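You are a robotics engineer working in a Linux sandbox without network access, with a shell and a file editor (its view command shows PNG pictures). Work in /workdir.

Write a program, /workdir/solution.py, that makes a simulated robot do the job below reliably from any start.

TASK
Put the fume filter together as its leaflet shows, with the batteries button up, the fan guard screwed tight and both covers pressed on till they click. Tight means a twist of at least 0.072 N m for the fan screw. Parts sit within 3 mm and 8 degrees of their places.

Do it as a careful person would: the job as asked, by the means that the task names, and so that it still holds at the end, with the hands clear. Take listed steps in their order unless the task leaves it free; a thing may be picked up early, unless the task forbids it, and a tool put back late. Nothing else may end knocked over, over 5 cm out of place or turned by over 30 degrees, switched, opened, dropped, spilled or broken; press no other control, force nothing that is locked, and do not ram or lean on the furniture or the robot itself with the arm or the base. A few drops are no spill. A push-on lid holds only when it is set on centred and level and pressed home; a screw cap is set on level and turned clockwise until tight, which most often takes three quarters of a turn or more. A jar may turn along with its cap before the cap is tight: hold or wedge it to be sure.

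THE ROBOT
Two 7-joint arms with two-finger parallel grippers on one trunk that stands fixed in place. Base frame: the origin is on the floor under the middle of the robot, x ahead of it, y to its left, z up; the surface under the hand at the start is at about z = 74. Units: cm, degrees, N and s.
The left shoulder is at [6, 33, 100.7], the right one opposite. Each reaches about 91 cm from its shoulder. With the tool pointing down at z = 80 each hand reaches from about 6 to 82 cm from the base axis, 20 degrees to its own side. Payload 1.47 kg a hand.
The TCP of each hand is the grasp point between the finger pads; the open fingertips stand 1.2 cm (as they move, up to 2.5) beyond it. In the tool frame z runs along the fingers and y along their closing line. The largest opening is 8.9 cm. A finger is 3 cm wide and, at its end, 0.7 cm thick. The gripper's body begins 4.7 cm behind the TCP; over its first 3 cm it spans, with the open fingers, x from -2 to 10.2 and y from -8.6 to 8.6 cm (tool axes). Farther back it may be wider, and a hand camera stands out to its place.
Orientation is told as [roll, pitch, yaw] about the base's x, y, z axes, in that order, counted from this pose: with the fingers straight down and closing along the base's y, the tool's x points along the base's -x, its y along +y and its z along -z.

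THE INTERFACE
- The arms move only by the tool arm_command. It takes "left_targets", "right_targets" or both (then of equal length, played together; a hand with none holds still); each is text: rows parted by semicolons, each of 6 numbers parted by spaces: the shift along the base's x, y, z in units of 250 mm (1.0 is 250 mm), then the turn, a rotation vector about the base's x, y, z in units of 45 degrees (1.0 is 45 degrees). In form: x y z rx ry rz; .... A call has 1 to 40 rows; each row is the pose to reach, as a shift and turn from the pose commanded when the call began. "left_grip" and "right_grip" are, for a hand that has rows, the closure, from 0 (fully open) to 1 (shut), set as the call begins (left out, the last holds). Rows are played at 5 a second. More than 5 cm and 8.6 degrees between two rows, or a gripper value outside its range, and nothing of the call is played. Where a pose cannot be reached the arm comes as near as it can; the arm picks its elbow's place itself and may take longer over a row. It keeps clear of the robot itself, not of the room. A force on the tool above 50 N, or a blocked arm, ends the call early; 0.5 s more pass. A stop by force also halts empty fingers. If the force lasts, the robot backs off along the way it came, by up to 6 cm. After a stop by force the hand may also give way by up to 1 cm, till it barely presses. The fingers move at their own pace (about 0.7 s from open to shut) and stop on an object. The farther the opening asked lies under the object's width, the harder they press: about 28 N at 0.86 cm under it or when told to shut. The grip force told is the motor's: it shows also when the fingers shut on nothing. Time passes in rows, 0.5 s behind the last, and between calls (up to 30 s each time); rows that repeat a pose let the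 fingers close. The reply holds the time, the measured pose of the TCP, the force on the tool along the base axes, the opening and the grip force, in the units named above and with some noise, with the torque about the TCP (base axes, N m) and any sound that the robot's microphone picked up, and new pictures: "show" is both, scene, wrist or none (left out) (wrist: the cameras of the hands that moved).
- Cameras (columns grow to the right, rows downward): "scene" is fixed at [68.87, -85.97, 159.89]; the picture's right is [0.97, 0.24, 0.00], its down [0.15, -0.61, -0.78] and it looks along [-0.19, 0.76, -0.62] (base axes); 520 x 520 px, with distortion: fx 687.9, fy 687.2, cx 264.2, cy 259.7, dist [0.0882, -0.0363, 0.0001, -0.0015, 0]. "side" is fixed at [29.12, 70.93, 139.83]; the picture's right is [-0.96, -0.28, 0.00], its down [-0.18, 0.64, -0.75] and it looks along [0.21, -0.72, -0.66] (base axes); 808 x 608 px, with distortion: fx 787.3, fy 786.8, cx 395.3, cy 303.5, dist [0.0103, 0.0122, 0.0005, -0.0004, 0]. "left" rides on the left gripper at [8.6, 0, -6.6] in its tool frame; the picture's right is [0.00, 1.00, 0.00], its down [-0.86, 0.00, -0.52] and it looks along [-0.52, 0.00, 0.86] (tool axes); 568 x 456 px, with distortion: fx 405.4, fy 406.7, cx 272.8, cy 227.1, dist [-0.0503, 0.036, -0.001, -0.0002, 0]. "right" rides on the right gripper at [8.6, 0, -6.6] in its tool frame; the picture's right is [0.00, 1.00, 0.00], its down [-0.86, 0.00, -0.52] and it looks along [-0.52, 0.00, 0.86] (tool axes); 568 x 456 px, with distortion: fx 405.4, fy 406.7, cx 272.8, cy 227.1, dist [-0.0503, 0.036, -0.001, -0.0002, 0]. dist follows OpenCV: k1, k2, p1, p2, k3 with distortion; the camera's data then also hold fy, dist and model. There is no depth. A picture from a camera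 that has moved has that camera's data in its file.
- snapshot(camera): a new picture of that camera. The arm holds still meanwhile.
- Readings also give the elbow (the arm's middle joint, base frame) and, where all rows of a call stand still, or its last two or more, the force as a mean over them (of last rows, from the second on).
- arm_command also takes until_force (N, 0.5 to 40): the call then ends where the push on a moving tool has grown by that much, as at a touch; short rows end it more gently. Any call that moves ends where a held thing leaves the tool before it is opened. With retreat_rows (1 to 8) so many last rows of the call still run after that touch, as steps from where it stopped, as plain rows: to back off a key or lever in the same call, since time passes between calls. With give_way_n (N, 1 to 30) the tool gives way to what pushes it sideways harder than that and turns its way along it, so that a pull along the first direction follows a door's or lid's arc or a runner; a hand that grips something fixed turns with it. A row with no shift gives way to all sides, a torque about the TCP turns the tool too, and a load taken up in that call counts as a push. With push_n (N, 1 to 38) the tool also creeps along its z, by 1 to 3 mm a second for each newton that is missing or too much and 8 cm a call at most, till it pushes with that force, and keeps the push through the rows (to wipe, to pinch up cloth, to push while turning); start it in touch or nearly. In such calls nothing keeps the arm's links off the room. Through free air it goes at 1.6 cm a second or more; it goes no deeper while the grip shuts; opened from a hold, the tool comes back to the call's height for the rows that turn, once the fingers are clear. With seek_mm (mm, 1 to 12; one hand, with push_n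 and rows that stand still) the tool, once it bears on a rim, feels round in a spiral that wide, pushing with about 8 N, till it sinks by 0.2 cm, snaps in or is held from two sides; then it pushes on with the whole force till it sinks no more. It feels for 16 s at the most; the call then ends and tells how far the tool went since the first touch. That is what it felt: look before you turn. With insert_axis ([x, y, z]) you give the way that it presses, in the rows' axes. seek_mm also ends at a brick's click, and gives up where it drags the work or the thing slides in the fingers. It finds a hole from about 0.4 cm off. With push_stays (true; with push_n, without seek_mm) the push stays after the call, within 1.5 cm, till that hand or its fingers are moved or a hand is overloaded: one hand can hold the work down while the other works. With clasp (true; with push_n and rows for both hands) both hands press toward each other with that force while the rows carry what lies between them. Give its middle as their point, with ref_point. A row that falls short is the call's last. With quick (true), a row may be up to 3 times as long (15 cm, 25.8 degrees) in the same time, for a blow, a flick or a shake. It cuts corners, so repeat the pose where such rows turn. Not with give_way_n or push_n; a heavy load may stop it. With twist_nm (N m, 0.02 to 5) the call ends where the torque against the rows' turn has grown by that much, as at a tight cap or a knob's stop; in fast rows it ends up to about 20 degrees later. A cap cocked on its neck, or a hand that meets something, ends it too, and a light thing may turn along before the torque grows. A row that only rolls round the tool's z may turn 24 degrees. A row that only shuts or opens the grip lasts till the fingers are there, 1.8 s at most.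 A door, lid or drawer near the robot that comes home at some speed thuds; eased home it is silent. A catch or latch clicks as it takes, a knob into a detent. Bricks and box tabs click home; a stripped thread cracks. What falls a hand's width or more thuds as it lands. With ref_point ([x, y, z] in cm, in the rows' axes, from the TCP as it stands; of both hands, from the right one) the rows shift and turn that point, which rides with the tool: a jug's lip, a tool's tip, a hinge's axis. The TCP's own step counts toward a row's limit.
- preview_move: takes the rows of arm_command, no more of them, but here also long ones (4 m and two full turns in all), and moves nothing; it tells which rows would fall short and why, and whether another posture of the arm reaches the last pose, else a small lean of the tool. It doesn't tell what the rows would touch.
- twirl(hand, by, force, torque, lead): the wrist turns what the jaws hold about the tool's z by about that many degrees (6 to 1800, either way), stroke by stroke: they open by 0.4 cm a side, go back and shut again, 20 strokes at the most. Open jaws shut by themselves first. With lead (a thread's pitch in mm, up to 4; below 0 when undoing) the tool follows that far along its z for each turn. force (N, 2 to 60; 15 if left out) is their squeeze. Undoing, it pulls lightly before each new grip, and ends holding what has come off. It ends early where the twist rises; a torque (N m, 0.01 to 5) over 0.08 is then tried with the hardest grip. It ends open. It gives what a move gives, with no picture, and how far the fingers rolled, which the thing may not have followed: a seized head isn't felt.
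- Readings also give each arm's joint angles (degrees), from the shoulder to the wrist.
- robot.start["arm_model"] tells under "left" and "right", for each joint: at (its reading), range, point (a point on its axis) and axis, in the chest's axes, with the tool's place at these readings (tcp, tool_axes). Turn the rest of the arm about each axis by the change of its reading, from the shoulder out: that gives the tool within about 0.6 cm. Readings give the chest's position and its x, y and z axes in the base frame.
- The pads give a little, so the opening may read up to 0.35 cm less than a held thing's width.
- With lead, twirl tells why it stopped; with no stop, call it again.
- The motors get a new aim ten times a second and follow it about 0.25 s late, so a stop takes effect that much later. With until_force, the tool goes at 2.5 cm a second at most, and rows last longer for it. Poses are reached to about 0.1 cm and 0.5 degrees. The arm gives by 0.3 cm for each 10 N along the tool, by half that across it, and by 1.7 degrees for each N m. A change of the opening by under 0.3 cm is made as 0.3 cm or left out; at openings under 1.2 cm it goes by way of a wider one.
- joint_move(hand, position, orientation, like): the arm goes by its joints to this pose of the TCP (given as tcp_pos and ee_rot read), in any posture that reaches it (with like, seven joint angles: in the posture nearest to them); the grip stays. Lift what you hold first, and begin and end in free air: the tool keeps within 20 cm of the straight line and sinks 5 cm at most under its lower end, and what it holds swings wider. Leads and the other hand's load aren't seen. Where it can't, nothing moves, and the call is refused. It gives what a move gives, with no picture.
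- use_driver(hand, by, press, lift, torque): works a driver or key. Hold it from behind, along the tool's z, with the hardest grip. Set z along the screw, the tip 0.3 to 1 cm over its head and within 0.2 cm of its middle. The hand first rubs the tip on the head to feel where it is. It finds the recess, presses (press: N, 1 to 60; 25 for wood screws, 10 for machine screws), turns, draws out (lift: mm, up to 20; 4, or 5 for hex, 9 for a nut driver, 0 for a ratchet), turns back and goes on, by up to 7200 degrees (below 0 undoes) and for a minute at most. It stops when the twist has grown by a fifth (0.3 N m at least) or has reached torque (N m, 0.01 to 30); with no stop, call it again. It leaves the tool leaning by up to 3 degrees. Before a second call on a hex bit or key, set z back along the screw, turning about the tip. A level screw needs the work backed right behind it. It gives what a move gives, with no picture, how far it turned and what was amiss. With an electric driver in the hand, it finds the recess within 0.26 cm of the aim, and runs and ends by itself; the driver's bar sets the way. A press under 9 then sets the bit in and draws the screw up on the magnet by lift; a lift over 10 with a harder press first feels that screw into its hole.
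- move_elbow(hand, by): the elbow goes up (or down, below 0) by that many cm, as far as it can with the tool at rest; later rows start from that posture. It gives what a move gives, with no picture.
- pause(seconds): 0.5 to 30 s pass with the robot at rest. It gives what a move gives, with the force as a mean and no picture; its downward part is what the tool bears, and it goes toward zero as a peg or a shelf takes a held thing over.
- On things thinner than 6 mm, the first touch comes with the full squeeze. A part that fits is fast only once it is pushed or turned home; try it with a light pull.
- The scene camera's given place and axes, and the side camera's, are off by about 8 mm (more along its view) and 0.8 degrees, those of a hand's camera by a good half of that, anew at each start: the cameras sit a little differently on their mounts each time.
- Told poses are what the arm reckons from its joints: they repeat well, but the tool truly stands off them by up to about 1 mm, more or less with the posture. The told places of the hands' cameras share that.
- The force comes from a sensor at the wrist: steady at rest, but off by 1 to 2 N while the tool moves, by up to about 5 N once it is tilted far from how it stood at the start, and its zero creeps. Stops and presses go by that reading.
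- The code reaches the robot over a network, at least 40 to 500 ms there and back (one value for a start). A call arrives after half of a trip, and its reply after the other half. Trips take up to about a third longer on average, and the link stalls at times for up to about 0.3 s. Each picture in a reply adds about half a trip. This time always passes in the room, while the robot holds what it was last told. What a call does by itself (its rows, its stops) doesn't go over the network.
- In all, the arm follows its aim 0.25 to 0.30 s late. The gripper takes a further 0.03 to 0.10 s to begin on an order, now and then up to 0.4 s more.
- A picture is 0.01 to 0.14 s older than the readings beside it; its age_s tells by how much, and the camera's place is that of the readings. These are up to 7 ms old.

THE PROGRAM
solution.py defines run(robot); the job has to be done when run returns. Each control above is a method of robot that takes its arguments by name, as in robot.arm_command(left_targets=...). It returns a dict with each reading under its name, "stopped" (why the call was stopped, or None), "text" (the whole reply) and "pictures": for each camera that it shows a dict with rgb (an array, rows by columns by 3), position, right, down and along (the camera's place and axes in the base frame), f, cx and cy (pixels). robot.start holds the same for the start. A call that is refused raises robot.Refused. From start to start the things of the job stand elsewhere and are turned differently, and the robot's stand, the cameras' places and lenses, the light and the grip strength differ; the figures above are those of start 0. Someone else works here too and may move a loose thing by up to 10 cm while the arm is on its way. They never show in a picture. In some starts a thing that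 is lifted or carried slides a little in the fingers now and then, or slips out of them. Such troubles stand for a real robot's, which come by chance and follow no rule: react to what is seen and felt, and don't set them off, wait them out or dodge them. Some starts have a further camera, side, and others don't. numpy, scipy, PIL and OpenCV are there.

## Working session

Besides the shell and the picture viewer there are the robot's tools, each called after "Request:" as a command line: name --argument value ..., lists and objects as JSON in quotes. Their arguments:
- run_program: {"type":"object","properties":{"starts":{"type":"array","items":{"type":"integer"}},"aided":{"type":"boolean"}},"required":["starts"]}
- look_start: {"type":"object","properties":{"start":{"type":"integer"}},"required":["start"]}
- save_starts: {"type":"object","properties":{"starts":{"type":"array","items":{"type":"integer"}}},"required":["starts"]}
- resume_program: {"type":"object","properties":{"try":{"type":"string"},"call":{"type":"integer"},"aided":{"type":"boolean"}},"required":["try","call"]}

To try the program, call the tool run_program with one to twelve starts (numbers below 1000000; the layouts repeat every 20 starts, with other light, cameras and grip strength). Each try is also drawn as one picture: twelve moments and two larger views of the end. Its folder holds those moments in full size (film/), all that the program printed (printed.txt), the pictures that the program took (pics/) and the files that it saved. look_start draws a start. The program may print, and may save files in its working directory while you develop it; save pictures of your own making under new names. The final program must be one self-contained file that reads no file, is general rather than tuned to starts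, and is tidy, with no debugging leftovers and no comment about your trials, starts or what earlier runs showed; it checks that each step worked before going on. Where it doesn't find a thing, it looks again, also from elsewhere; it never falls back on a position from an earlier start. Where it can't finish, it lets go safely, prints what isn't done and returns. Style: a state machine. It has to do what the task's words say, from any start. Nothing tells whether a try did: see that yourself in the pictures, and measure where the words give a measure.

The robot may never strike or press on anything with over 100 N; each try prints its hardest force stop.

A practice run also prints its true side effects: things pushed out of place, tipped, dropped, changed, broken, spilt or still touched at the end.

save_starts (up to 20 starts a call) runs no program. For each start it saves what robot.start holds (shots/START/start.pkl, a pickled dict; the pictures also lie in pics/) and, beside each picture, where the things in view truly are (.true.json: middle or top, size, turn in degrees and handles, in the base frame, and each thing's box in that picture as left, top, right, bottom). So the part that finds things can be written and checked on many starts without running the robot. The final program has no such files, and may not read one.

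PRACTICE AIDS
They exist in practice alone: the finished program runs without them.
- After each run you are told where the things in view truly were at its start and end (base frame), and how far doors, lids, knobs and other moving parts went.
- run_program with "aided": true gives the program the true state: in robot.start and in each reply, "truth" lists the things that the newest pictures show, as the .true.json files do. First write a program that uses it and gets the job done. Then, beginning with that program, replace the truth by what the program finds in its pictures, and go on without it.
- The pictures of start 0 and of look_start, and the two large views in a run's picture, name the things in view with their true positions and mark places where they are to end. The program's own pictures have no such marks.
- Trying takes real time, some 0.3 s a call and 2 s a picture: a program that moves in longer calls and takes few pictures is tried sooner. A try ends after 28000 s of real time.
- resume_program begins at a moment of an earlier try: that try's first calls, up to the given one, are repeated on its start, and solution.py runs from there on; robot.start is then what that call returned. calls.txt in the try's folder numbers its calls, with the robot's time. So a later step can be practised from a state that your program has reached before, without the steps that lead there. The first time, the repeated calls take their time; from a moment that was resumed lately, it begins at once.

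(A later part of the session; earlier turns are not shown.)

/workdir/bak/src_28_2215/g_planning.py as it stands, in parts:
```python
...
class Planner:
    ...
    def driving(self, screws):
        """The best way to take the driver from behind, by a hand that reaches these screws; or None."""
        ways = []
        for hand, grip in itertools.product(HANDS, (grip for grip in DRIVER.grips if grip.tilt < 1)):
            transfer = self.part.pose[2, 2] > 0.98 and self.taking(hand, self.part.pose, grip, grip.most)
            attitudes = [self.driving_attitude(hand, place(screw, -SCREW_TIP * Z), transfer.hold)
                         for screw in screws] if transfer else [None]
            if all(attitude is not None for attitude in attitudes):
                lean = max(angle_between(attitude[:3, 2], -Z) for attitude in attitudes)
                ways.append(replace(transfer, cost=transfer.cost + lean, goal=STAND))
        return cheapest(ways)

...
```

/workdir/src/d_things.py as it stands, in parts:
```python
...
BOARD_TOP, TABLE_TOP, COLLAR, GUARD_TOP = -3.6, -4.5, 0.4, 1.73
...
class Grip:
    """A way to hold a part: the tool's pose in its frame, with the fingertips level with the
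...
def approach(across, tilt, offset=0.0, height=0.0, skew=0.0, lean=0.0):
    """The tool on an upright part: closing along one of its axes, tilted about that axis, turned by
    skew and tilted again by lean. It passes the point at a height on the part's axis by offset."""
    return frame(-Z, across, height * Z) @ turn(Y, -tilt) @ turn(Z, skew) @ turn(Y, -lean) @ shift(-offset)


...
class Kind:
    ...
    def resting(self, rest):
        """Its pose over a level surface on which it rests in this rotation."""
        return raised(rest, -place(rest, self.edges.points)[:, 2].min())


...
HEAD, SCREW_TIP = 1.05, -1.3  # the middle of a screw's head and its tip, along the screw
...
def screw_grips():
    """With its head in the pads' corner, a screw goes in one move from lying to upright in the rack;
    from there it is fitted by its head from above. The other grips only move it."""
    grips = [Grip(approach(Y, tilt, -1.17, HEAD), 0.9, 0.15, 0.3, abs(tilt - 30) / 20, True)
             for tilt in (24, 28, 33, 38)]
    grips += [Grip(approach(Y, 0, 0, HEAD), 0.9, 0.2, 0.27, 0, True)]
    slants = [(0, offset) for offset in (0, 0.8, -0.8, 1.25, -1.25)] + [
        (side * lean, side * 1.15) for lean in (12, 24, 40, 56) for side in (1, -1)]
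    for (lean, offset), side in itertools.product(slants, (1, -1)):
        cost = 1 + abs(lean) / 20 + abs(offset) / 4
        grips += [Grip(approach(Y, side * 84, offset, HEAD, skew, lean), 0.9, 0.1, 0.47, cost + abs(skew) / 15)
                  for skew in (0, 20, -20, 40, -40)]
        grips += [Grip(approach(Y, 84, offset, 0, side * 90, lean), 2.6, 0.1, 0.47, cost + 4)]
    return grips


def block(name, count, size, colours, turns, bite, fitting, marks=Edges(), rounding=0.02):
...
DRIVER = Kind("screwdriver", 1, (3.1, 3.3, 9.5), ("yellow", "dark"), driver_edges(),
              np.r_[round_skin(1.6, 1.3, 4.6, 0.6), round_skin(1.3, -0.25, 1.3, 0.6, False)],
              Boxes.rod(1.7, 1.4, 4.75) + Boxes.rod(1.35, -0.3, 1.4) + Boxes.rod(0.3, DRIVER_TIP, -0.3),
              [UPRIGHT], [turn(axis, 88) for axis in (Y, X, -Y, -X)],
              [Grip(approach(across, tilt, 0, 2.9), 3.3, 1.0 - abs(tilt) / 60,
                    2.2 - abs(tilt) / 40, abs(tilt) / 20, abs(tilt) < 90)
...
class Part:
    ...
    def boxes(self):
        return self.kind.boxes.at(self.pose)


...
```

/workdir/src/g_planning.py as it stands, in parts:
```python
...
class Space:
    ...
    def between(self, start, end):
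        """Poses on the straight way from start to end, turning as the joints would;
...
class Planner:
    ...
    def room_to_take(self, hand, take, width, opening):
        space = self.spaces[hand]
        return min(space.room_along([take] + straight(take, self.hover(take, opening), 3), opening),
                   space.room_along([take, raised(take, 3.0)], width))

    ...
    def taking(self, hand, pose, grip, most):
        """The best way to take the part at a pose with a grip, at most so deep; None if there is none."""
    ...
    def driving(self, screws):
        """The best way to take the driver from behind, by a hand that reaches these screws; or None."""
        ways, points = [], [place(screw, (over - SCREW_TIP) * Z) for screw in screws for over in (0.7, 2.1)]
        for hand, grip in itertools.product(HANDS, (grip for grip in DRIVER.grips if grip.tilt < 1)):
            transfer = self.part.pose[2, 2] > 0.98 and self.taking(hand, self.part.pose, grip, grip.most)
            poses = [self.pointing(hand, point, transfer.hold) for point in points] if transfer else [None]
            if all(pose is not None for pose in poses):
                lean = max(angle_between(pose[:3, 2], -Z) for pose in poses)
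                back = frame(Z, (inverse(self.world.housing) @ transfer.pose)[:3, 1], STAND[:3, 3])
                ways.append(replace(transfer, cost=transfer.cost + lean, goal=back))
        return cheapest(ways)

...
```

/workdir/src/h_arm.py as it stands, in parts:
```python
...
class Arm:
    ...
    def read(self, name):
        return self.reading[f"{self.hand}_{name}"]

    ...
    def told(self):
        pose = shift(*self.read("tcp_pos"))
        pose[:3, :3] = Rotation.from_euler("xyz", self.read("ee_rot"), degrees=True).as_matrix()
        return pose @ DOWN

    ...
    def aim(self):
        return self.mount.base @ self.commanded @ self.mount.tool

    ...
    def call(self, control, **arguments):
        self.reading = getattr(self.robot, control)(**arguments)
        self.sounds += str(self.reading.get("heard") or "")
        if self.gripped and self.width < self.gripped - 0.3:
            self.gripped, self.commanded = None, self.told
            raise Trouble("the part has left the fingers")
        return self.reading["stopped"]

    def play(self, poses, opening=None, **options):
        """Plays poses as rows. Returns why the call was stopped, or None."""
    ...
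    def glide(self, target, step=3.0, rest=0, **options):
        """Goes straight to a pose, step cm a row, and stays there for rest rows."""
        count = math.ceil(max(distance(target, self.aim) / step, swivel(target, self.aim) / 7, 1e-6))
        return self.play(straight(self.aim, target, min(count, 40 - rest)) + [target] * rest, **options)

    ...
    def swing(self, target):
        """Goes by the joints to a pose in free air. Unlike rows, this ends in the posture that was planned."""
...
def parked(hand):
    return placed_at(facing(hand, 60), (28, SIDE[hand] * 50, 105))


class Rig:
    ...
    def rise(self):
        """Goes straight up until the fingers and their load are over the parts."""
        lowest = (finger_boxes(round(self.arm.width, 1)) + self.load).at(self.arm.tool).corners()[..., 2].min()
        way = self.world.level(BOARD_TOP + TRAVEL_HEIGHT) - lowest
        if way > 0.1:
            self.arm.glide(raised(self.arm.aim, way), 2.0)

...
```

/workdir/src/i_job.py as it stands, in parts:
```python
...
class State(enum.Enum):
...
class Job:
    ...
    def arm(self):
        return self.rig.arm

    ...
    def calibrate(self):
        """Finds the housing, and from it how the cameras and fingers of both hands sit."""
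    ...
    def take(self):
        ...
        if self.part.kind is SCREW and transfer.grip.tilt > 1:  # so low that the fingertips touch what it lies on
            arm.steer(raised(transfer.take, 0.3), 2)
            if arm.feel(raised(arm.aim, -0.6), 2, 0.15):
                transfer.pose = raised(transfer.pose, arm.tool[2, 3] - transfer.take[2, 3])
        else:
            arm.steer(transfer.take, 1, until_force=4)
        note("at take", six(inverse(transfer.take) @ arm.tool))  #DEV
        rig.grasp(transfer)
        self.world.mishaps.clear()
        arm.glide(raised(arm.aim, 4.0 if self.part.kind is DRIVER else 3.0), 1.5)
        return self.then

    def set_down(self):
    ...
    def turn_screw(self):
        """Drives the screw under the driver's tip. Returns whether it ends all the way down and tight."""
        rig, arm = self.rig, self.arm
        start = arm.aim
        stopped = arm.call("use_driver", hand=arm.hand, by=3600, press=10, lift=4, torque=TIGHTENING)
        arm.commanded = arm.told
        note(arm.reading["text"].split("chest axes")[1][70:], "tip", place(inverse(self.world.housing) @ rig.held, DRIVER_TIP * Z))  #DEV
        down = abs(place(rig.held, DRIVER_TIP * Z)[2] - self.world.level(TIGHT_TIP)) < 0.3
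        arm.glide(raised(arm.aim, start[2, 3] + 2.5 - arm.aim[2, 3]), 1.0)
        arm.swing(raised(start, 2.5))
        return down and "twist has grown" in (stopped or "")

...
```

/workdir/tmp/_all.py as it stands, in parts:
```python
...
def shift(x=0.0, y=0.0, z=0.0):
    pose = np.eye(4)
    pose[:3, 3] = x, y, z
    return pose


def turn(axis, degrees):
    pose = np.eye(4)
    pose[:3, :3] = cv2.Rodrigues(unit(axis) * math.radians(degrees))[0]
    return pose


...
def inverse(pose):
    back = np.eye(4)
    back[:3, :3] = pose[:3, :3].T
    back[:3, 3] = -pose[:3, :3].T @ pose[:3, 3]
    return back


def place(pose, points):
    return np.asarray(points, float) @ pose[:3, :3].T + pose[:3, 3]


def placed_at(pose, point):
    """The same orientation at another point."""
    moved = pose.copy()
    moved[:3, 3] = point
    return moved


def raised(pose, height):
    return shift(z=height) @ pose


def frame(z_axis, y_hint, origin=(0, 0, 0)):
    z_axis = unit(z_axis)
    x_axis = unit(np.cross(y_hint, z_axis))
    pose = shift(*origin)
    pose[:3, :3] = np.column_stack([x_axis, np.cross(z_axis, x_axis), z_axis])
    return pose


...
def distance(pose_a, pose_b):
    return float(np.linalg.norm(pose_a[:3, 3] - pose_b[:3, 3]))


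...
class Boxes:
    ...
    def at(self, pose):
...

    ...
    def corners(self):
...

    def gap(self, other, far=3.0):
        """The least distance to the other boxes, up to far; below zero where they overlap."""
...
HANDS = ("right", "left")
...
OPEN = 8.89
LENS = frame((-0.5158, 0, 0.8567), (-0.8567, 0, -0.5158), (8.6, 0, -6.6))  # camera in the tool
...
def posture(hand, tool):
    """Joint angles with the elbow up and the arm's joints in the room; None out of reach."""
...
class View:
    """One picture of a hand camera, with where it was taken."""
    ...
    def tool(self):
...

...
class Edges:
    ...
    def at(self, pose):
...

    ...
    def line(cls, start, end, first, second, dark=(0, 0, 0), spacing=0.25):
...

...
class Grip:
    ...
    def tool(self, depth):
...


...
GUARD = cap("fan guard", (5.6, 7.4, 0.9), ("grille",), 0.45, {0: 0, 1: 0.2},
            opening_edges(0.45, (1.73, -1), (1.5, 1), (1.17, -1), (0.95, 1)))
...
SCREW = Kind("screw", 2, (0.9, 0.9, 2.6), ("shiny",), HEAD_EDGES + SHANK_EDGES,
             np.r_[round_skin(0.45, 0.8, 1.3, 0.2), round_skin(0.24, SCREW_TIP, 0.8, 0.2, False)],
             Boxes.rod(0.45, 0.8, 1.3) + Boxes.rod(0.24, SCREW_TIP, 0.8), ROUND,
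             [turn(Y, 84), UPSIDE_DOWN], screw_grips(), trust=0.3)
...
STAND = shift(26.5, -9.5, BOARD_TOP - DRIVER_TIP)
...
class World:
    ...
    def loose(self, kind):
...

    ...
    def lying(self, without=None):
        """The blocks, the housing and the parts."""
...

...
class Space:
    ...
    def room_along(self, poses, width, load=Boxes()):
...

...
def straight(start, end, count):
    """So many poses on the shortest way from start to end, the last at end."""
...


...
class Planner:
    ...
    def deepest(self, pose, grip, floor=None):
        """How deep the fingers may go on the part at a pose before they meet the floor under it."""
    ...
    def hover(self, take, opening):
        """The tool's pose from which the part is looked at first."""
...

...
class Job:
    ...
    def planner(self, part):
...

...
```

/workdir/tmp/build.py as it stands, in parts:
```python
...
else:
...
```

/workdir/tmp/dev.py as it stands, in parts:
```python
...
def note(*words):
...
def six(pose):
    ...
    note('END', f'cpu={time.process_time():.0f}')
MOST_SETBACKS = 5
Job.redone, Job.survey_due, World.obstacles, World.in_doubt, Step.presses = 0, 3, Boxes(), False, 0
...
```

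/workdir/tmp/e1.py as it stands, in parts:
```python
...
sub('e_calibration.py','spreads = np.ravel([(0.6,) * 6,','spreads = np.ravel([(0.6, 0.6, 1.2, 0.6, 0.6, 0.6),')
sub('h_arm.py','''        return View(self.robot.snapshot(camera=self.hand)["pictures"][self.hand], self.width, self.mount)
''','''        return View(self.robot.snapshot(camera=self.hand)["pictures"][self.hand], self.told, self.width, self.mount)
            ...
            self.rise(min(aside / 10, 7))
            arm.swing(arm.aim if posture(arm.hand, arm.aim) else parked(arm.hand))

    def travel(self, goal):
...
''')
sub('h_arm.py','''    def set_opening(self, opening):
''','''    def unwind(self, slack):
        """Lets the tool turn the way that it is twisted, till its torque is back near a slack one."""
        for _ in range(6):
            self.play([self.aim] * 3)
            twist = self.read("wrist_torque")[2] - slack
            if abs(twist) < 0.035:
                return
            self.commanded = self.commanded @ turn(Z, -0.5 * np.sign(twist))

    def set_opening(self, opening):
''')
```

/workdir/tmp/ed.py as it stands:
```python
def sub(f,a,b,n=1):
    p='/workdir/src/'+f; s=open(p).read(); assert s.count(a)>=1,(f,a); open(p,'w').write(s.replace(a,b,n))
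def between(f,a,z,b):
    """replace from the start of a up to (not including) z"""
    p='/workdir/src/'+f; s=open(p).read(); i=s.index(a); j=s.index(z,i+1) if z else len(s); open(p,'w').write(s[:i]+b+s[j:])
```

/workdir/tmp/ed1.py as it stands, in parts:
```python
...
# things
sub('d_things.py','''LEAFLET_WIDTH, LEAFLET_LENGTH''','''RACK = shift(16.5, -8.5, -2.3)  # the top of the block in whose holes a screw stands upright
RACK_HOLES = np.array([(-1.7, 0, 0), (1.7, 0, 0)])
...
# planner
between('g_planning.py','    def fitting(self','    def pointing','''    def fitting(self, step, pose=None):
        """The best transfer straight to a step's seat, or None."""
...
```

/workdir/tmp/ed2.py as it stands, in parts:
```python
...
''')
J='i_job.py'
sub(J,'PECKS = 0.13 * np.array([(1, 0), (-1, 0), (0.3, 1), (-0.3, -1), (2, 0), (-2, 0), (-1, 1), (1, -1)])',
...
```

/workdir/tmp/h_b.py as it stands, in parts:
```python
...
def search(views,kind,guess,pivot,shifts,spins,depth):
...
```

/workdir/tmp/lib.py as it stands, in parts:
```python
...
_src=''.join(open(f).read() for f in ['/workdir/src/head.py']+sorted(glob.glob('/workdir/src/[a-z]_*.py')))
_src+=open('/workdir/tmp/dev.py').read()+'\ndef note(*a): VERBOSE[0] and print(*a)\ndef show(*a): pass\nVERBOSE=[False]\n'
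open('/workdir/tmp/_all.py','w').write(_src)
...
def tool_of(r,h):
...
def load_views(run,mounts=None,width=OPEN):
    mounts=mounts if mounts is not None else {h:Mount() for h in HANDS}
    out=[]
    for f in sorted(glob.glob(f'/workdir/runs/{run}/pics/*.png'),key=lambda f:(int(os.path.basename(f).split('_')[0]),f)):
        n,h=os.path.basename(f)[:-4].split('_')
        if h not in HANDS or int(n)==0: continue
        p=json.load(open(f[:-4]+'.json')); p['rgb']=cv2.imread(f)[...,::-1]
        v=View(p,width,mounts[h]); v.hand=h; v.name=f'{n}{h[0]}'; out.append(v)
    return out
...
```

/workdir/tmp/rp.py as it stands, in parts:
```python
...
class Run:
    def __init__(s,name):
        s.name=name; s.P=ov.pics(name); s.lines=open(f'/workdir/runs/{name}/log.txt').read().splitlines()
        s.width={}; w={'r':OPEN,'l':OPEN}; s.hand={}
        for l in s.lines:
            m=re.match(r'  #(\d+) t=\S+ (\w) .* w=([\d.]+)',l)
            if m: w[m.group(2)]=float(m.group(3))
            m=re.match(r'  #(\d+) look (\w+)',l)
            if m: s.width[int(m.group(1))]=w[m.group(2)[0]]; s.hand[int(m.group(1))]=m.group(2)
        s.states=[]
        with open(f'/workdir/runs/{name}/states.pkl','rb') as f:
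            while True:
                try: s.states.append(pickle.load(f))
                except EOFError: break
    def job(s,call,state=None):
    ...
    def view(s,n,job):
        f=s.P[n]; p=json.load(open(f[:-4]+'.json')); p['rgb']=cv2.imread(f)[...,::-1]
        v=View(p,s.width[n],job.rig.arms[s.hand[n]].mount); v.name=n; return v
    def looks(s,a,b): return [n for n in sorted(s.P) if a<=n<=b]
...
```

Request:
resume_program --try "050_start75" --call 448 --aided true

```text
start 75: the program ran to its end; ended at 948 s after 15 calls; force stops 0; side effects: fume driver is still touched; picture: runs/052_start75/film.png
truly, at the start (base frame, cm): green battery middle [51.6, -0.7, 77.5], turned 114.0 degrees; green battery middle [60.3, 14.2, 77.5], turned -177.0 degrees; yellow dust filter middle [55.5, 29.0, 77.5], turned -90.0 degrees; carbon cartridge middle [47.3, -6.6, 77.5], turned 118.0 degrees; carbon cartridge middle [42.4, 12.0, 77.5], turned -101.0 degrees; filter fan middle [52.2, 11.5, 75.6], turned 179.0 degrees; fan guard middle [59.6, -27.9, 75.3], turned -118.0 degrees; fan screw middle [69.0, 4.9, 75.2], turned 1.0 degrees; fan screw middle [73.8, 7.6, 74.7], turned 0.0 degrees; green battery cover middle [42.4, 19.1, 76.1], turned -133.0 degrees; blue cartridge cover middle [44.0, 4.7, 76.1], turned -157.0 degrees; stubby screwdriver middle [52.0, -23.6, 79.7], turned 95.0 degrees; fume filter parts board middle [56.0, 2.5, 75.9], turned -90.0 degrees; fume filter housing middle [61.5, 2.5, 76.9], turned -90.0 degrees
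truly, at the end (base frame, cm): carbon cartridge middle [61.5, 2.8, 77.9], turned 90.0 degrees; carbon cartridge middle [61.5, 5.0, 77.9], turned -90.0 degrees; filter fan middle [61.5, -3.0, 79.2], turned 90.0 degrees; fan guard middle [61.5, -3.0, 79.8], turned 90.0 degrees; fan screw middle [58.8, -3.0, 79.4], turned 94.0 degrees; fan screw middle [64.2, -3.0, 79.4], turned 113.0 degrees; green battery cover middle [42.4, 19.1, 76.1], turned -133.0 degrees; blue cartridge cover middle [44.0, 4.7, 76.1], turned -157.0 degrees; stubby screwdriver middle [58.7, -3.5, 89.2], turned -81.0 degrees; fume filter housing middle [61.5, 2.5, 76.9], turned -90.0 degrees; fume filter parts board middle [56.0, 2.5, 75.9], turned -90.0 degrees; fume filter leaflet middle [86.4, 3.9, 87.3], turned -92.0 degrees; folded teal t-shirt middle [57.6, 54.1, 76.9], turned -89.0 degrees; folded teal t-shirt middle [59.3, 54.6, 74.9], turned -91.0 degrees
[-0.03, 0.04, 0.0] [0.0, 0.2, 0.8] n guard [61.5, -3.0, 79.8] y90 t0; n screw [58.8, -3.0, 79.4] y94 t0; n screw [64.2, -3.0, 79.4] y113 t0; housing [61.5, 2.5, 76.9] y-90 t0
(0, 0, 0, 0, 0, 0)  [58.67, -3.18, 88.33] [-0.4, 1.1, 95.1] [0.3, 0.1, -0.2] [-0.05, 0.07, -0.01]  
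(0, 0, 0, 0, 0, -0.5)  [58.67, -3.18, 88.33] [-0.4, 1.1, 94.6] [-0.2, 0.4, -0.2] [-0.04, 0.02, -0.01]  
(0, 0, 0, 0, 0, -0.5)  [58.67, -3.19, 88.33] [-0.4, 1.1, 94.1] [0.0, 0.3, -0.6] [-0.04, 0.03, -0.01]  
(0, 0, 0, 0, 0, -0.5)  [58.67, -3.19, 88.33] [-0.4, 1.1, 93.6] [-0.1, 0.2, -0.5] [-0.03, 0.04, 0.0]  
(0, 0, 0, 0, 0, 0.5)  [58.67, -3.19, 88.33] [-0.4, 1.1, 94.1] [0.1, 0.2, -0.6] [-0.03, 0.05, 0.0]  
(0, 0, 0, 0, 0, 0.5)  [58.67, -3.19, 88.33] [-0.4, 1.1, 94.6] [0.1, 0.3, -0.3] [-0.03, 0.04, 0.0]  
(0, 0, 0, 0, 0, 0.5)  [58.67, -3.19, 88.33] [-0.4, 1.1, 95.1] [0.1, 0.2, -0.5] [-0.03, 0.05, 0.0]  
(0, 0, 0, 0, 0, 0.5)  [58.67, -3.19, 88.33] [-0.4, 1.1, 95.6] [0.2, 0.1, -0.7] [-0.01, 0.05, 0.0]  
(0, 0, 0, 0, 0, 0.5)  [58.67, -3.19, 88.33] [-0.4, 1.1, 96.1] [0.1, 0.1, -0.7] [-0.01, 0.02, 0.0]  
n guard [61.5, -3.0, 79.8] y90 t0; n screw [58.8, -3.0, 79.4] y94 t0; n screw [64.2, -3.0, 79.4] y113 t0; housing [61.5, 2.5, 76.9] y-90 t0
(0, 0, 0, 0, 0, -0.5)  [58.67, -3.19, 88.33] [-0.4, 1.1, 95.6] [-0.1, 0.1, -0.2] [-0.02, 0.04, 0.0]  
(0, 0, 0, 0, 0, -0.5)  [58.67, -3.19, 88.33] [-0.4, 1.1, 95.1] [-0.1, -0.1, -0.2] [0.0, 0.03, -0.01]  
(0, 0, 4, 0, 0, 0)  [58.68, -3.18, 92.38] [-0.4, 1.1, 95.1] [0.2, 0.3, -1.2] [-0.04, 0.07, -0.01]  
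n guard [61.5, -3.0, 79.8] y90 t0; n screw [58.8, -3.0, 79.4] y94 t0; n screw [64.2, -3.0, 79.4] y113 t0; housing [61.5, 2.5, 76.9] y-90 t0
```

```bash
cd /workdir/tmp; cat >> e1.py <<'E'
between('h_arm.py','    def unwind','    def set_opening','''    def unwind(self, slack):
        """Rests, and lets the tool turn the way that it is twisted, till that torque is back near a slack one."""
        self.play([self.aim] * 4)
        for _ in range(4):
            twist = self.read("wrist_torque")[2] - slack
            note("twist", twist)  #DEV
            if abs(twist) < 0.03:
                return
            self.play([self.aim @ turn(Z, -0.5 * np.sign(twist))] * 3)

''')
sub('i_job.py','''        start = arm.aim
        stopped = arm.call("use_driver"''','''        start, slack = arm.aim, arm.read("wrist_torque")[2]
        stopped = arm.call("use_driver"''')
sub('i_job.py','''        arm.glide(raised(arm.aim, start[2, 3] + 2.5 - arm.aim[2, 3]), 1.0)
        arm.swing(raised(start, 2.5))
''','''        arm.unwind(slack)  # a bit that is twisted in the recess would lift the housing along
        for _ in range(3):
            arm.glide(raised(arm.aim, 0.25), 0.1, 2)
        arm.glide(raised(arm.aim, start[2, 3] + 2.5 - arm.aim[2, 3]), 1.0)
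        arm.swing(raised(start, 2.5))
''')
sub('i_job.py','''        self.world.mishaps.clear()
        arm.glide(raised(arm.aim, 4.0''','''        self.world.mishaps.clear()
        if self.then is State.DRIVE:  # it is to go back turned as it stands
            transfer.goal = frame(Z, (inverse(self.world.housing) @ rig.held)[:3, 1], STAND[:3, 3])
        arm.glide(raised(arm.aim, 4.0''')
sub('g_planning.py','''                back = frame(Z, (inverse(self.world.housing) @ transfer.pose)[:3, 1], STAND[:3, 3])
                ways.append(replace(transfer, cost=transfer.cost + lean, goal=back))
''','''                ways.append(replace(transfer, cost=transfer.cost + lean, goal=STAND))
''')
E
python3 e1.py; sed -i 's/v=View(p,s.width\[n\],job.rig.arms\[s.hand\[n\]\].mount)/v=View(p,s.told[n],s.width[n],job.rig.arms[s.hand[n]].mount)/' rp.py
python3 - <<'E'
s=open('/workdir/tmp/rp.py').read()
s=s.replace("s.hand={}\n","s.hand={}; s.told={}; tl={}\n",1)
s=s.replace("            if m: w[m.group(2)]=float(m.group(3))\n","""            if m:
                w[m.group(2)]=float(m.group(3)); p,r=(eval(re.search(r' %s=(\\[.*?\\])'%k,l).group(1)) for k in 'pr')
                tl[m.group(2)]=tool_of({'h_tcp_pos':p,'h_ee_rot':r},'h')
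""")
s=s.replace("s.hand[int(m.group(1))]=m.group(2)","s.hand[int(m.group(1))]=m.group(2); s.told[int(m.group(1))]=tl.get(m.group(2)[0])")
open('/workdir/tmp/rp.py','w').write(s)
s=open('/workdir/tmp/lib.py').read().replace("View(p,width,mounts[h])","View(p,None,width,mounts[h])"); open('/workdir/tmp/lib.py','w').write(s)
open('/workdir/tmp/dev.py','a').write("Mount.lens = LENS\n")
E
cat > c7.py <<'E'
from rp import *
import time
for name in ['050_start67','050_start69','050_start75','046_start43','046_start52']:
    R=Run(name); s=[x for x in R.states if x[1]=='SURVEY'][0]; job=R.job(s[0],'SURVEY')
    L=R.looks(7,32)
    for hand in HANDS:
        t=time.process_time()
        j=R.job(0); views=[R.view(n,j) for n in L if R.hand[n]==hand][-6:]
        h=calibrate(views,job.world.housing); m=views[0].mount; o=job.rig.arms[hand].mount
        print(name,hand[0],six(m.camera),six(m.tool)[:3],m.lens[:3,3],six(job.world.housing@inverse(h))[:3],'| was',six(o.camera)[:3],six(o.base)[:3],round(time.process_time()-t,1))
E
OMP_NUM_THREADS=1 timeout 500 python3 c7.py
```

```text
050_start67 r [-0.24  0.17 -0.64 -0.33  0.2   0.23] [ 0.01 -0.01 -0.01] [ 8.611 -0.005 -6.638] [-0.08 -0.03  0.08] | was [-0.23  0.17 -0.67] [ 0.  0. -0.] 2.2
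050_start67 l [-0.05  0.13 -1.86 -0.17 -0.36  0.26] [ 0.02  0.01 -0.01] [ 8.236  0.01  -5.971] [ 0.04 -0.03  0.04] | was [-0.04 -0.09 -1.28] [-0.01 -0.03  0.65] 4.3
050_start69 r [ 0.19 -0.06  0.64  0.06 -0.01 -0.11] [ 0.04  0.03 -0.01] [ 8.644  0.01  -6.617] [-0.01  0.    0.02] | was [ 0.19 -0.05  0.62] [0. 0. 0.] 1.2
050_start69 l [ 0.03 -0.01 -0.91  0.39 -0.07 -0.27] [0.05 0.03 0.01] [ 8.646  0.024 -6.592] [0.04 0.09 0.03] | was [ 0.03 -0.02 -0.9 ] [0.04 0.09 0.04] 1.7
050_start75 r [-0.12 -0.16  0.44  0.66 -0.02  0.3 ] [ 0.02 -0.01  0.  ] [ 8.629 -0.024 -6.631] [-0.03  0.01  0.04] | was [-0.12 -0.15  0.41] [0. 0. 0.] 1.2
050_start75 l [-0.45  0.47  0.83 -0.55  0.48 -0.32] [ 0.03 -0.03 -0.01] [ 8.641 -0.028 -6.611] [-0.17 -0.03  0.05] | was [-0.45  0.47  0.82] [-0.17 -0.03  0.04] 1.6
046_start43 r [-0.3  -0.04 -0.1   0.14  0.03 -0.19] [ 0.06  0.   -0.  ] [ 8.671  0.01  -6.616] [-0.03 -0.04  0.03] | was [-0.3  -0.03 -0.11] [ 0. -0.  0.] 1.2
046_start43 l [-0.15  0.09  1.3   0.03  0.22 -0.05] [ 0.05  0.02 -0.01] [ 8.663  0.033 -6.597] [0.07 0.31 0.13] | was [-0.15  0.09  1.3 ] [0.07 0.31 0.13] 1.9
046_start52 r [-0.13 -0.39  0.35 -0.29 -0.24 -0.07] [ 0.02  0.01 -0.01] [ 8.633  0.    -6.624] [-0.01 -0.01  0.03] | was [-0.13 -0.39  0.33] [ 0. -0.  0.] 1.2
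046_start52 l [ 0.36  0.25 -1.    0.25 -0.3  -0.14] [-0.01  0.    0.02] [ 8.608  0.019 -6.606] [-0.1  -0.04  0.07] | was [ 0.37  0.25 -1.  ] [-0.1  -0.04  0.06] 1.5
```

```bash
cd /workdir; tmp/lg 050_start72 274 420 n | cut -c1-170 | head -50; tmp/lg 050_start68 296 420 n | cut -c1-170 | head -60
```

```text
== FIT @274 screw setbacks=0 cpu=51 wall=625
TROUBLE the part has left the fingers
== RECOVER @275 screw setbacks=1 cpu=51 wall=632
== LOCATE @276 screw setbacks=1 cpu=51 wall=635
housing [-0. -0.05 0. 0. -0. -0.31] 0.77 879
holder [-0.04 -0. -0. 0. 0. 0.22] 0.97 376
hole 0.49
hole 0.3
hole 0.44
hole 0.29
holder [-0.04 0.01 -0. 0. 0. 0.22] 0.97 376
hole 0.38
hole 0.45
hole 0.29
hole 0.33
in rack? [(([14.76 -8.5 -2.3 ]) (0.15)) (([18.16 -8.49 -2.3 ]) (0.17))]
holder [-0.04 -0.01 0. 0. 0. 0.35] 0.89 203
hole 0.32
hole 0.39
hole 0.31
holder [-0.04 0.02 -0. -0. 0. 0.26] 0.99 94
hole 0.3
in rack? [(([14.76 -8.51 -2.3 ]) (0.09)) (([18.16 -8.48 -2.3 ]) (0.2))]
inspect screw (([ 10.88 -0.47 -3.24 116.28 8.22 -129.11]) (0.99))
== PLAN @298 screw setbacks=1 cpu=57 wall=672
plan screw left SET_DOWN tilt 84 w 0.9 3.7 cost 3.41 [ 5.83 -20.05 -3.24 -108.99 20.61 121.01] [ 3. -12. -3.24 -120.44 0. 133.77]
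== TAKE @298 screw setbacks=1 cpu=60 wall=675
sight [-0. 0.04 0. -0. -0. 1. ] 0.89
sight [ 0.02 -0.09 0. 0. 0. 2.25] 0.94
at take [ 0.02 -0. -0.01 0.06 -0.44 -0.11]
== SET_DOWN @312 screw setbacks=1 cpu=60 wall=705
hold screw [-0.35 -0.02 2.14] [ 0.13 0.05 -1.2 ] [-0.14 -0.02 -0.02] 0.82 116
lowered [-0.06 0.01 0.09 -0.26 -0.08 0.15]
inspect screw (([ 3.07 -12.07 -3.24 -118.64 3.79 131.73]) (0.85))
== PLAN @333 screw setbacks=1.5 cpu=62 wall=743
plan screw left FIT rack tilt 28 w 0.9 2.7 cost 1.26 [ 3.07 -12.07 -3.24 -118.64 3.79 131.73] [14.8 -8.5 -1.75 -0. 0. 90. ]
== TAKE @333 screw setbacks=1.5 cpu=63 wall=744
holder [-0.07 -0.05 -0. -0. 0. 0.32] 1.0 94
sight [ 0.02 0. 0. 0. -0. 1. ] 0.75
sight [ 0.02 0.04 -0. -0. 0. -0.75] 0.84
at take [-0. 0.04 0.02 -0.05 0.07 -0. ]
== FIT @347 screw setbacks=1.5 cpu=63 wall=768
hold screw [-0.71 -0.04 3.09] [ 1.58 0.01 -0.84] [-0.02 -0.04 -0.05] 0.54 102
aimed [-0.06 -0. 0.99 0.16 0. 0.3 ]
lowered [-0.01 0.03 0.56 0.26 0.6 0.24]
peck [-0.15 -0.07 0.98 0.16 -0.1 -0.2 ]
lowered [-0.16 -0.08 0.85 -0.19 0.3 -0.19]
peck [ 0.21 -0.02 0.94 0.16 -0.1 -0.2 ]
lowered [ 0.16 -0.02 0.85 0.16 -0.1 -0.2 ]
peck [-0.09 -0.06 0.95 0.16 -0.1 -0.2 ]
== FIT @297 fan guard setbacks=0.5 cpu=48 wall=650
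TROUBLE the part has left the fingers
== RECOVER @298 fan guard setbacks=1.5 cpu=48 wall=655
== LOCATE @299 fan guard setbacks=1.5 cpu=48 wall=656
housing [ 0.02 -0. 0. 0. 0. 0.06] 0.66 1822
seated? [-0.09 -0.05 -0.35 -0.57 4.92 -0.68] 0.15
inspect fan guard (([ 3.95 0.12 1.69 -11.78 6.41 176.73]) (0.61))
== PLAN @317 fan guard setbacks=1.5 cpu=54 wall=688
TROUBLE there is no way to take the part
== RECOVER @317 fan guard setbacks=2.5 cpu=55 wall=689
== LOCATE @318 fan guard setbacks=2.5 cpu=55 wall=693
housing [ 0.01 -0.01 -0. -0. -0. -0. ] 0.67 1952
seated? [-0.35 0.12 -0.02 2.33 2.24 1.01] 0.17
inspect fan guard (([ 3.95 0.14 1.7 -11.8 6.46 176.71]) (0.63))
== PLAN @336 fan guard setbacks=2.5 cpu=61 wall=726
TROUBLE there is no way to take the part
== RECOVER @336 fan guard setbacks=3.5 cpu=62 wall=727
== LOCATE @337 fan guard setbacks=3.5 cpu=62 wall=731
housing [ 0.02 0.01 -0. -0. -0. -0.01] 0.66 1959
seated? [-0.31 0.01 0.02 1.09 5.05 -0.1 ] 0.14
inspect fan guard (([ 3.93 0.13 1.71 -12.03 6.33 176.76]) (0.64))
== PLAN @355 fan guard setbacks=3.5 cpu=68 wall=770
== SURVEY @355 fan guard setbacks=3.5 cpu=68 wall=770
housing [-0.03 -0. -0. 0. 0. 0.04] 0.72 3015
== PLAN @372 fan guard setbacks=3.5 cpu=71 wall=794
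TROUBLE there is no way to take the part
== RECOVER @372 fan guard setbacks=4.5 cpu=72 wall=795
== LOCATE @373 fan guard setbacks=4.5 cpu=72 wall=799
housing [ 0.02 -0.03 -0. -0. -0. -0.05] 0.74 2047
seated? [-0.13 0.06 -0.08 -0.98 1.23 -1.22] 0.15
inspect fan guard (([ 3.93 0.12 1.73 -12.28 6.46 176.74]) (0.62))
== PLAN @389 fan guard setbacks=4.5 cpu=78 wall=829
plan fan guard right SET_DOWN tilt 45 w 5.6 7.4 cost 5.59 [ 3.93 0.12 1.73 -12.28 6.46 176.74] [-15. -18. -3.19 -0. 0. 180. ]
== TAKE @389 fan guard setbacks=4.5 cpu=80 wall=831
sight [-0. -0.04 -0.02 -0.17 -0.16 0.07] 0.69
sight [-0.08 0.04 0.01 0.01 -0.19 -0.75] 0.52
at take [ 0.01 0.08 0.03 0.03 -0.28 0.27]
TROUBLE the fingers missed the part
== FINISH @400 fan guard setbacks=5.5 cpu=80 wall=848
END cpu=80
```

```bash
cd /workdir; tmp/lg 050_start72 350 900 n | grep -E "^==|^plan|TROUBLE|^inspect" | cut -c1-170 | head -40; cd tmp; cat > d1.py <<'E'
from rp import *
import collections
def why(job,part):
    pl=job.planner(part); kind=part.kind; out=[]
    for gi,grip in enumerate(kind.grips):
        for hand in HANDS:
            pose=part.pose
            if kind.is_round and abs(pose[2,2])<0.99: pose=frame(pose[:3,2],np.cross(Z,pose[:3,2]),pose[:3,3])
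            for variant in (pose@s for s in kind.turns):
                roll=abs(variant[2]@grip.pose[:,1])
                if roll>(0.3 if kind.is_round else .45): continue
                depth=min(grip.most,pl.deepest(variant,grip))
                if depth<grip.least-.5: continue
                take=variant@grip.tool(depth); span=2*np.abs(place(inverse(take)@variant,kind.hull)[:,1]).max()
                op=min(OPEN,max(grip.width,span)+0.9); sp=pl.spaces[hand]
                r1=sp.room_along([take]+straight(take,pl.hover(take,op),3),op); r2=sp.room_along([take,raised(take,3.)],grip.width)
                out.append((min(r1,r2,(depth-grip.least)*5+.21),gi,hand,round(grip.width,1),round(grip.tilt),round(depth-grip.least,2),round(r1,2),round(r2,2),round(grip.cost,1)))
    for o in sorted(out,reverse=True)[:10]: print(o[1:])
if __name__=='__main__':
  for name,call,kind in (('050_start68',317,GUARD),('050_start72',298,SCREW)):
    job=Run(name).job(call,'PLAN')
    part=min(job.world.loose(kind),key=lambda p:distance(p.pose,job.world.housing))
    print(name,(inverse(job.world.housing)@part.pose)[:3].round(2)); why(job,part)
E
OMP_NUM_THREADS=1 timeout 500 python3 d1.py
```

```text
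== CHECK @377 screw setbacks=1.5 cpu=63 wall=837
== PLAN @378 screw setbacks=2.0 cpu=64 wall=838
plan screw right FIT tilt 0 w 0.9 2.7 cost 1.24 [14.76 -8.49 -2.3 -0. -0. 30. ] [ 5.5 2.7 1.2 -0. -0. 30. ]
== TAKE @378 screw setbacks=2.0 cpu=65 wall=839
== FIT @389 screw setbacks=2.0 cpu=65 wall=855
== CHECK @408 screw setbacks=2.0 cpu=66 wall=1049
== PLAN @409 screw setbacks=0 cpu=66 wall=1050
TROUBLE there is no way to take the part
== RECOVER @409 screw setbacks=1 cpu=67 wall=1051
== LOCATE @410 screw setbacks=1 cpu=67 wall=1053
inspect screw (([ 10.87 -0.41 -3.24 116.51 7.78 -129.37]) (0.71))
== PLAN @429 screw setbacks=1 cpu=72 wall=1092
TROUBLE there is no way to take the part
== RECOVER @429 screw setbacks=2 cpu=73 wall=1092
== LOCATE @430 screw setbacks=2 cpu=73 wall=1096
inspect screw (([ 10.89 -0.46 -3.24 115.9 8.92 -128.69]) (0.94))
== PLAN @449 screw setbacks=2 cpu=76 wall=1132
TROUBLE there is no way to take the part
== RECOVER @449 screw setbacks=3 cpu=77 wall=1133
== LOCATE @450 screw setbacks=3 cpu=77 wall=1135
inspect screw (([ 10.89 -0.44 -3.24 116.02 8.7 -128.83]) (0.72))
== PLAN @469 screw setbacks=3 cpu=81 wall=1171
== SURVEY @469 screw setbacks=3 cpu=81 wall=1171
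== PLAN @486 screw setbacks=3 cpu=85 wall=1197
TROUBLE there is no way to take the part
== RECOVER @486 screw setbacks=4 cpu=85 wall=1197
== LOCATE @487 screw setbacks=4 cpu=85 wall=1202
inspect screw (([ 10.91 -0.47 -3.24 116.8 7.25 -129.69]) (0.72))
== PLAN @505 screw setbacks=4 cpu=90 wall=1236
TROUBLE there is no way to take the part
== RECOVER @505 screw setbacks=5 cpu=91 wall=1236
== LOCATE @506 screw setbacks=5 cpu=91 wall=1239
inspect screw (([ 10.93 -0.47 -3.24 117.76 5.41 -130.75]) (0.73))
== PLAN @524 screw setbacks=5 cpu=94 wall=1272
TROUBLE there is no way to take the part
== FINISH @524 screw setbacks=6 cpu=95 wall=1272
050_start68 [[-0.99 -0.05 -0.13  3.95]
 [ 0.04 -1.    0.08  0.12]
 [-0.13  0.07  0.99  1.69]]
(62, 'right', np.float64(7.4), 20, np.float64(1.53), 0.53, 0.18, 2.3)
(62, 'left', np.float64(7.4), 20, np.float64(1.53), 0.53, 0.18, 2.3)
(94, 'right', np.float64(7.4), 20, np.float64(1.53), 0.53, 0.18, 2.3)
(94, 'left', np.float64(7.4), 20, np.float64(1.53), 0.53, 0.18, 2.3)
(65, 'right', np.float64(7.4), 60, np.float64(2.39), 0.42, 0.17, 3.6)
(97, 'right', np.float64(7.4), 60, np.float64(2.39), 0.42, 0.17, 3.6)
(64, 'right', np.float64(7.4), 45, np.float64(2.21), 0.42, 0.17, 3.1)
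(96, 'right', np.float64(7.4), 45, np.float64(2.21), 0.42, 0.17, 3.1)
(63, 'right', np.float64(7.4), 35, np.float64(2.01), 0.43, 0.17, 2.8)
(95, 'right', np.float64(7.4), 35, np.float64(2.01), 0.43, 0.17, 2.8)
050_start72 [[-0.1   0.14 -0.98 10.88]
 [-0.02 -0.99 -0.14 -0.47]
 [-0.99  0.    0.1  -3.24]]
(53, 'right', 0.9, 84, np.float64(-0.1), -0.22, -0.14, 1.3)
(53, 'left', 0.9, 84, np.float64(-0.1), -0.22, -0.14, 1.3)
(47, 'right', 0.9, 84, np.float64(-0.1), -0.22, -0.14, 1.3)
(47, 'left', 0.9, 84, np.float64(-0.1), -0.22, -0.14, 1.3)
(54, 'right', 0.9, 84, np.float64(-0.35), -0.27, -0.07, 2.6)
(54, 'left', 0.9, 84, np.float64(-0.35), -0.27, -0.07, 2.6)
(48, 'right', 0.9, 84, np.float64(-0.35), -0.27, -0.07, 2.6)
(48, 'left', 0.9, 84, np.float64(-0.35), -0.27, -0.07, 2.6)
(53, 'right', 0.9, 84, np.float64(-0.35), -0.02, -0.03, 1.3)
(53, 'left', 0.9, 84, np.float64(-0.35), -0.02, -0.03, 1.3)
```

```bash
cd /workdir/tmp; cat > e2.py <<'E'
from ed import *
sub('g_planning.py','''                   space.room_along([take, raised(take, 3.0)], width))''','''                   0.2 + space.room_along([take, raised(take, 3.0)], width))''')
sub('d_things.py','''        grips += [Grip(approach(Y, 84, offset, 0, side * 90, lean), 2.6, 0.1, 0.47, cost + 4)]
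''','''        grips += [Grip(approach(Y, 84, offset, 0, side * 90, lean), 2.6, 0.1, 0.47, cost + 4)]
    for height, side, skew in itertools.product((-0.8, -1.5, -2.2), (1, -1), (0, 20, -20, 40, -40)):  # by the shank
        grips += [Grip(approach(Y, side * 84, 0, height, skew), 0.48, -0.3, 0.4, 3 - height + abs(skew) / 15)]
''')
E
cat > d2.py <<'E'
from rp import *
import sys
job=Run('050_start72').job(298,'PLAN'); w=job.world
w.parts=[p for p in w.parts if p.fitted or p.kind is DRIVER]
rng=np.random.default_rng(1); n=0; bad=[]
things=w.lying()
while n<int(sys.argv[1]):
    x,y=rng.uniform(-13,30),rng.uniform(-13,8)
    pose=w.housing@shift(x,y,BOARD_TOP)@turn(Z,rng.uniform(0,360))@SCREW.resting(SCREW.rests[0])
    g=SCREW.boxes.at(pose).gap(things)
    if not 0<g<1.2: continue
    n+=1; part=Part(SCREW,pose); w.parts.append(part); pl=job.planner(part)
    t=next((t for grip in sorted(SCREW.grips,key=lambda g:g.cost) for hand in HANDS if (t:=pl.taking(hand,pose,grip,grip.most))),None)
    w.parts.pop()
    if not t: bad.append((inverse(w.housing)@pose))
print(len(bad),n)
im=np.full((25*24,46*24,3),255,np.uint8); px=lambda p:tuple(np.round(((p[0]+14)*24,(10-p[1])*24)).astype(int))
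for c in things.at(inverse(w.housing)).corners(): cv2.polylines(im,[cv2.convexHull(np.array([px(p) for p in c]))],True,(120,120,120))
for P in bad: cv2.line(im,px(place(P,-1.3*Z)),px(place(P,HEAD*Z)),(0,0,255),3); cv2.circle(im,px(place(P,HEAD*Z)),9,(0,0,255),2)
cv2.imwrite('m.png',im)
E
time OMP_NUM_THREADS=1 timeout 500 python3 d2.py 120; grep -n "def approach" -A4 ../src/d_things.py | head -5
```

```text
36 120
62:def approach(across, tilt, offset=0.0, height=0.0, skew=0.0, lean=0.0):
63-    """The tool on an upright part: closing along one of its axes, tilted about that axis, turned by
64-    skew and tilted again by lean. It passes the point at a height on the part's axis by offset."""
65-    return frame(-Z, across, height * Z) @ turn(Y, -tilt) @ turn(Z, skew) @ turn(Y, -lean) @ shift(-offset)
66-
real	0m41.009s
user	0m40.896s
sys	0m0.032s
```

View /workdir/tmp/m.png

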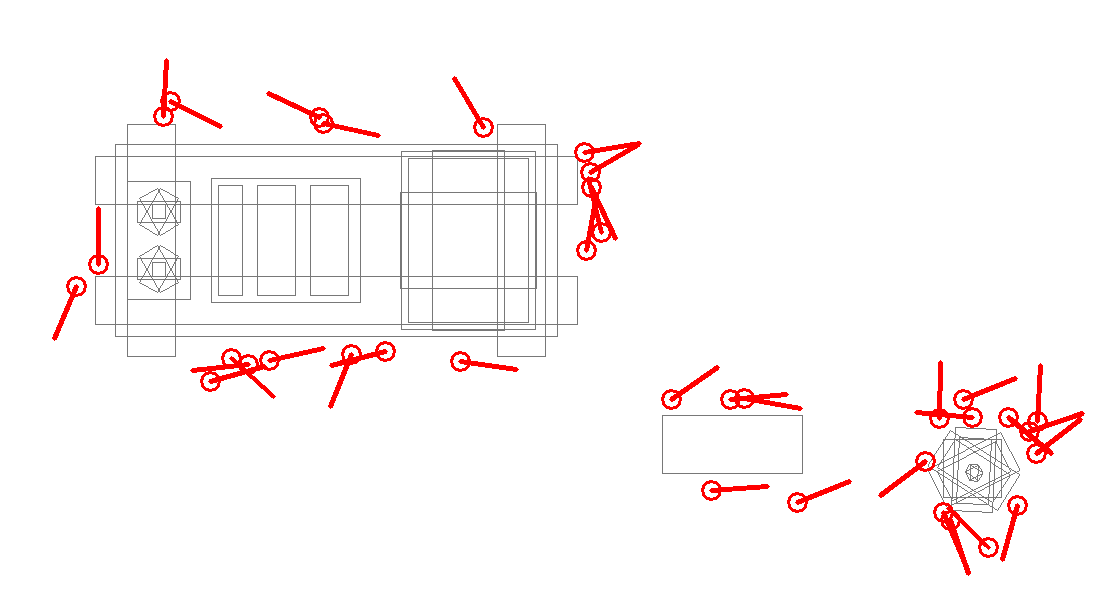

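```bash
cd /workdir/tmp; python3 e2.py; time OMP_NUM_THREADS=1 timeout 500 python3 d2.py 120; cat > d3.py <<'E'
from d1 import *
job=Run('050_start72').job(298,'PLAN'); w=job.world
part=min(job.world.loose(SCREW),key=lambda p:distance(p.pose,job.world.housing)); why(job,part)
for x,y,yaw in ((1,-4.8,10),(17.5,-6.6,0),(17,-10.4,0)):
    print(x,y,yaw); part.pose=w.housing@shift(x,y,BOARD_TOP)@turn(Z,yaw)@SCREW.resting(SCREW.rests[0]); why(job,part)
E
OMP_NUM_THREADS=1 timeout 500 python3 d3.py | sed 's/np.float64//g' | awk 'NR<=4 || NR>10 && NR<16 || NR>21 && NR<27 || NR>32 && NR<38'
```

```text
20 120
(186, 'right', 0.5, 84, (0.39), 1.0, 1.0, 5.2)
(186, 'left', 0.5, 84, (0.39), 1.0, 1.0, 5.2)
(181, 'right', 0.5, 84, (0.39), 1.0, 1.0, 5.2)
(181, 'left', 0.5, 84, (0.39), 1.0, 1.0, 5.2)
1 -4.8 10
(64, 'right', 2.6, 84, (0.26), -0.08, -0.01, 5.3)
(64, 'left', 2.6, 84, (0.26), -0.08, -0.01, 5.3)
(46, 'right', 2.6, 84, (0.26), -0.08, -0.01, 5.3)
(46, 'left', 2.6, 84, (0.26), -0.08, -0.01, 5.3)
(52, 'left', 2.6, 84, (0.26), 0.35, 0.35, 5.3)
(58, 'right', 2.6, 84, (0.26), 0.35, 0.35, 5.3)
(58, 'left', 2.6, 84, (0.26), 0.35, 0.35, 5.3)
(82, 'right', 2.6, 84, (0.12), 0.24, 0.24, 5.9)
(82, 'left', 2.6, 84, (0.12), 0.24, 0.24, 5.9)
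(64, 'left', 2.6, 84, (0.26), 0.35, 0.35, 5.3)
(46, 'right', 2.6, 84, (0.26), 0.35, 0.35, 5.3)
(46, 'left', 2.6, 84, (0.26), 0.35, 0.35, 5.3)
(88, 'right', 2.6, 84, (0.12), 0.23, 0.23, 5.9)
(88, 'left', 2.6, 84, (0.12), 0.23, 0.23, 5.9)
real	0m39.992s
user	0m39.911s
sys	0m0.055s
```

```bash
cd /workdir/tmp; cat > e3.py <<'E'
from ed import *
sub('h_arm.py','''            arm.swing(arm.aim if posture(arm.hand, arm.aim) else parked(arm.hand))
''','''            with contextlib.suppress(arm.robot.Refused):
                arm.swing(arm.aim if posture(arm.hand, arm.aim) else parked(arm.hand))
''')
sub('i_job.py','''        arm.glide(raised(arm.aim, start[2, 3] + 2.5 - arm.aim[2, 3]), 1.0)
        arm.swing(raised(start, 2.5))
''','''        rig.rise(4)
        arm.swing(placed_at(start, arm.aim[:3, 3]))
''')
E
python3 e3.py; sed -i 's/^MOST_SETBACKS = 5/MOST_SETBACKS = 7/' dev.py; cd ..; python3 tmp/build.py dev; cp -r src bak/src_29_1600
```

```text
2772 lines
```

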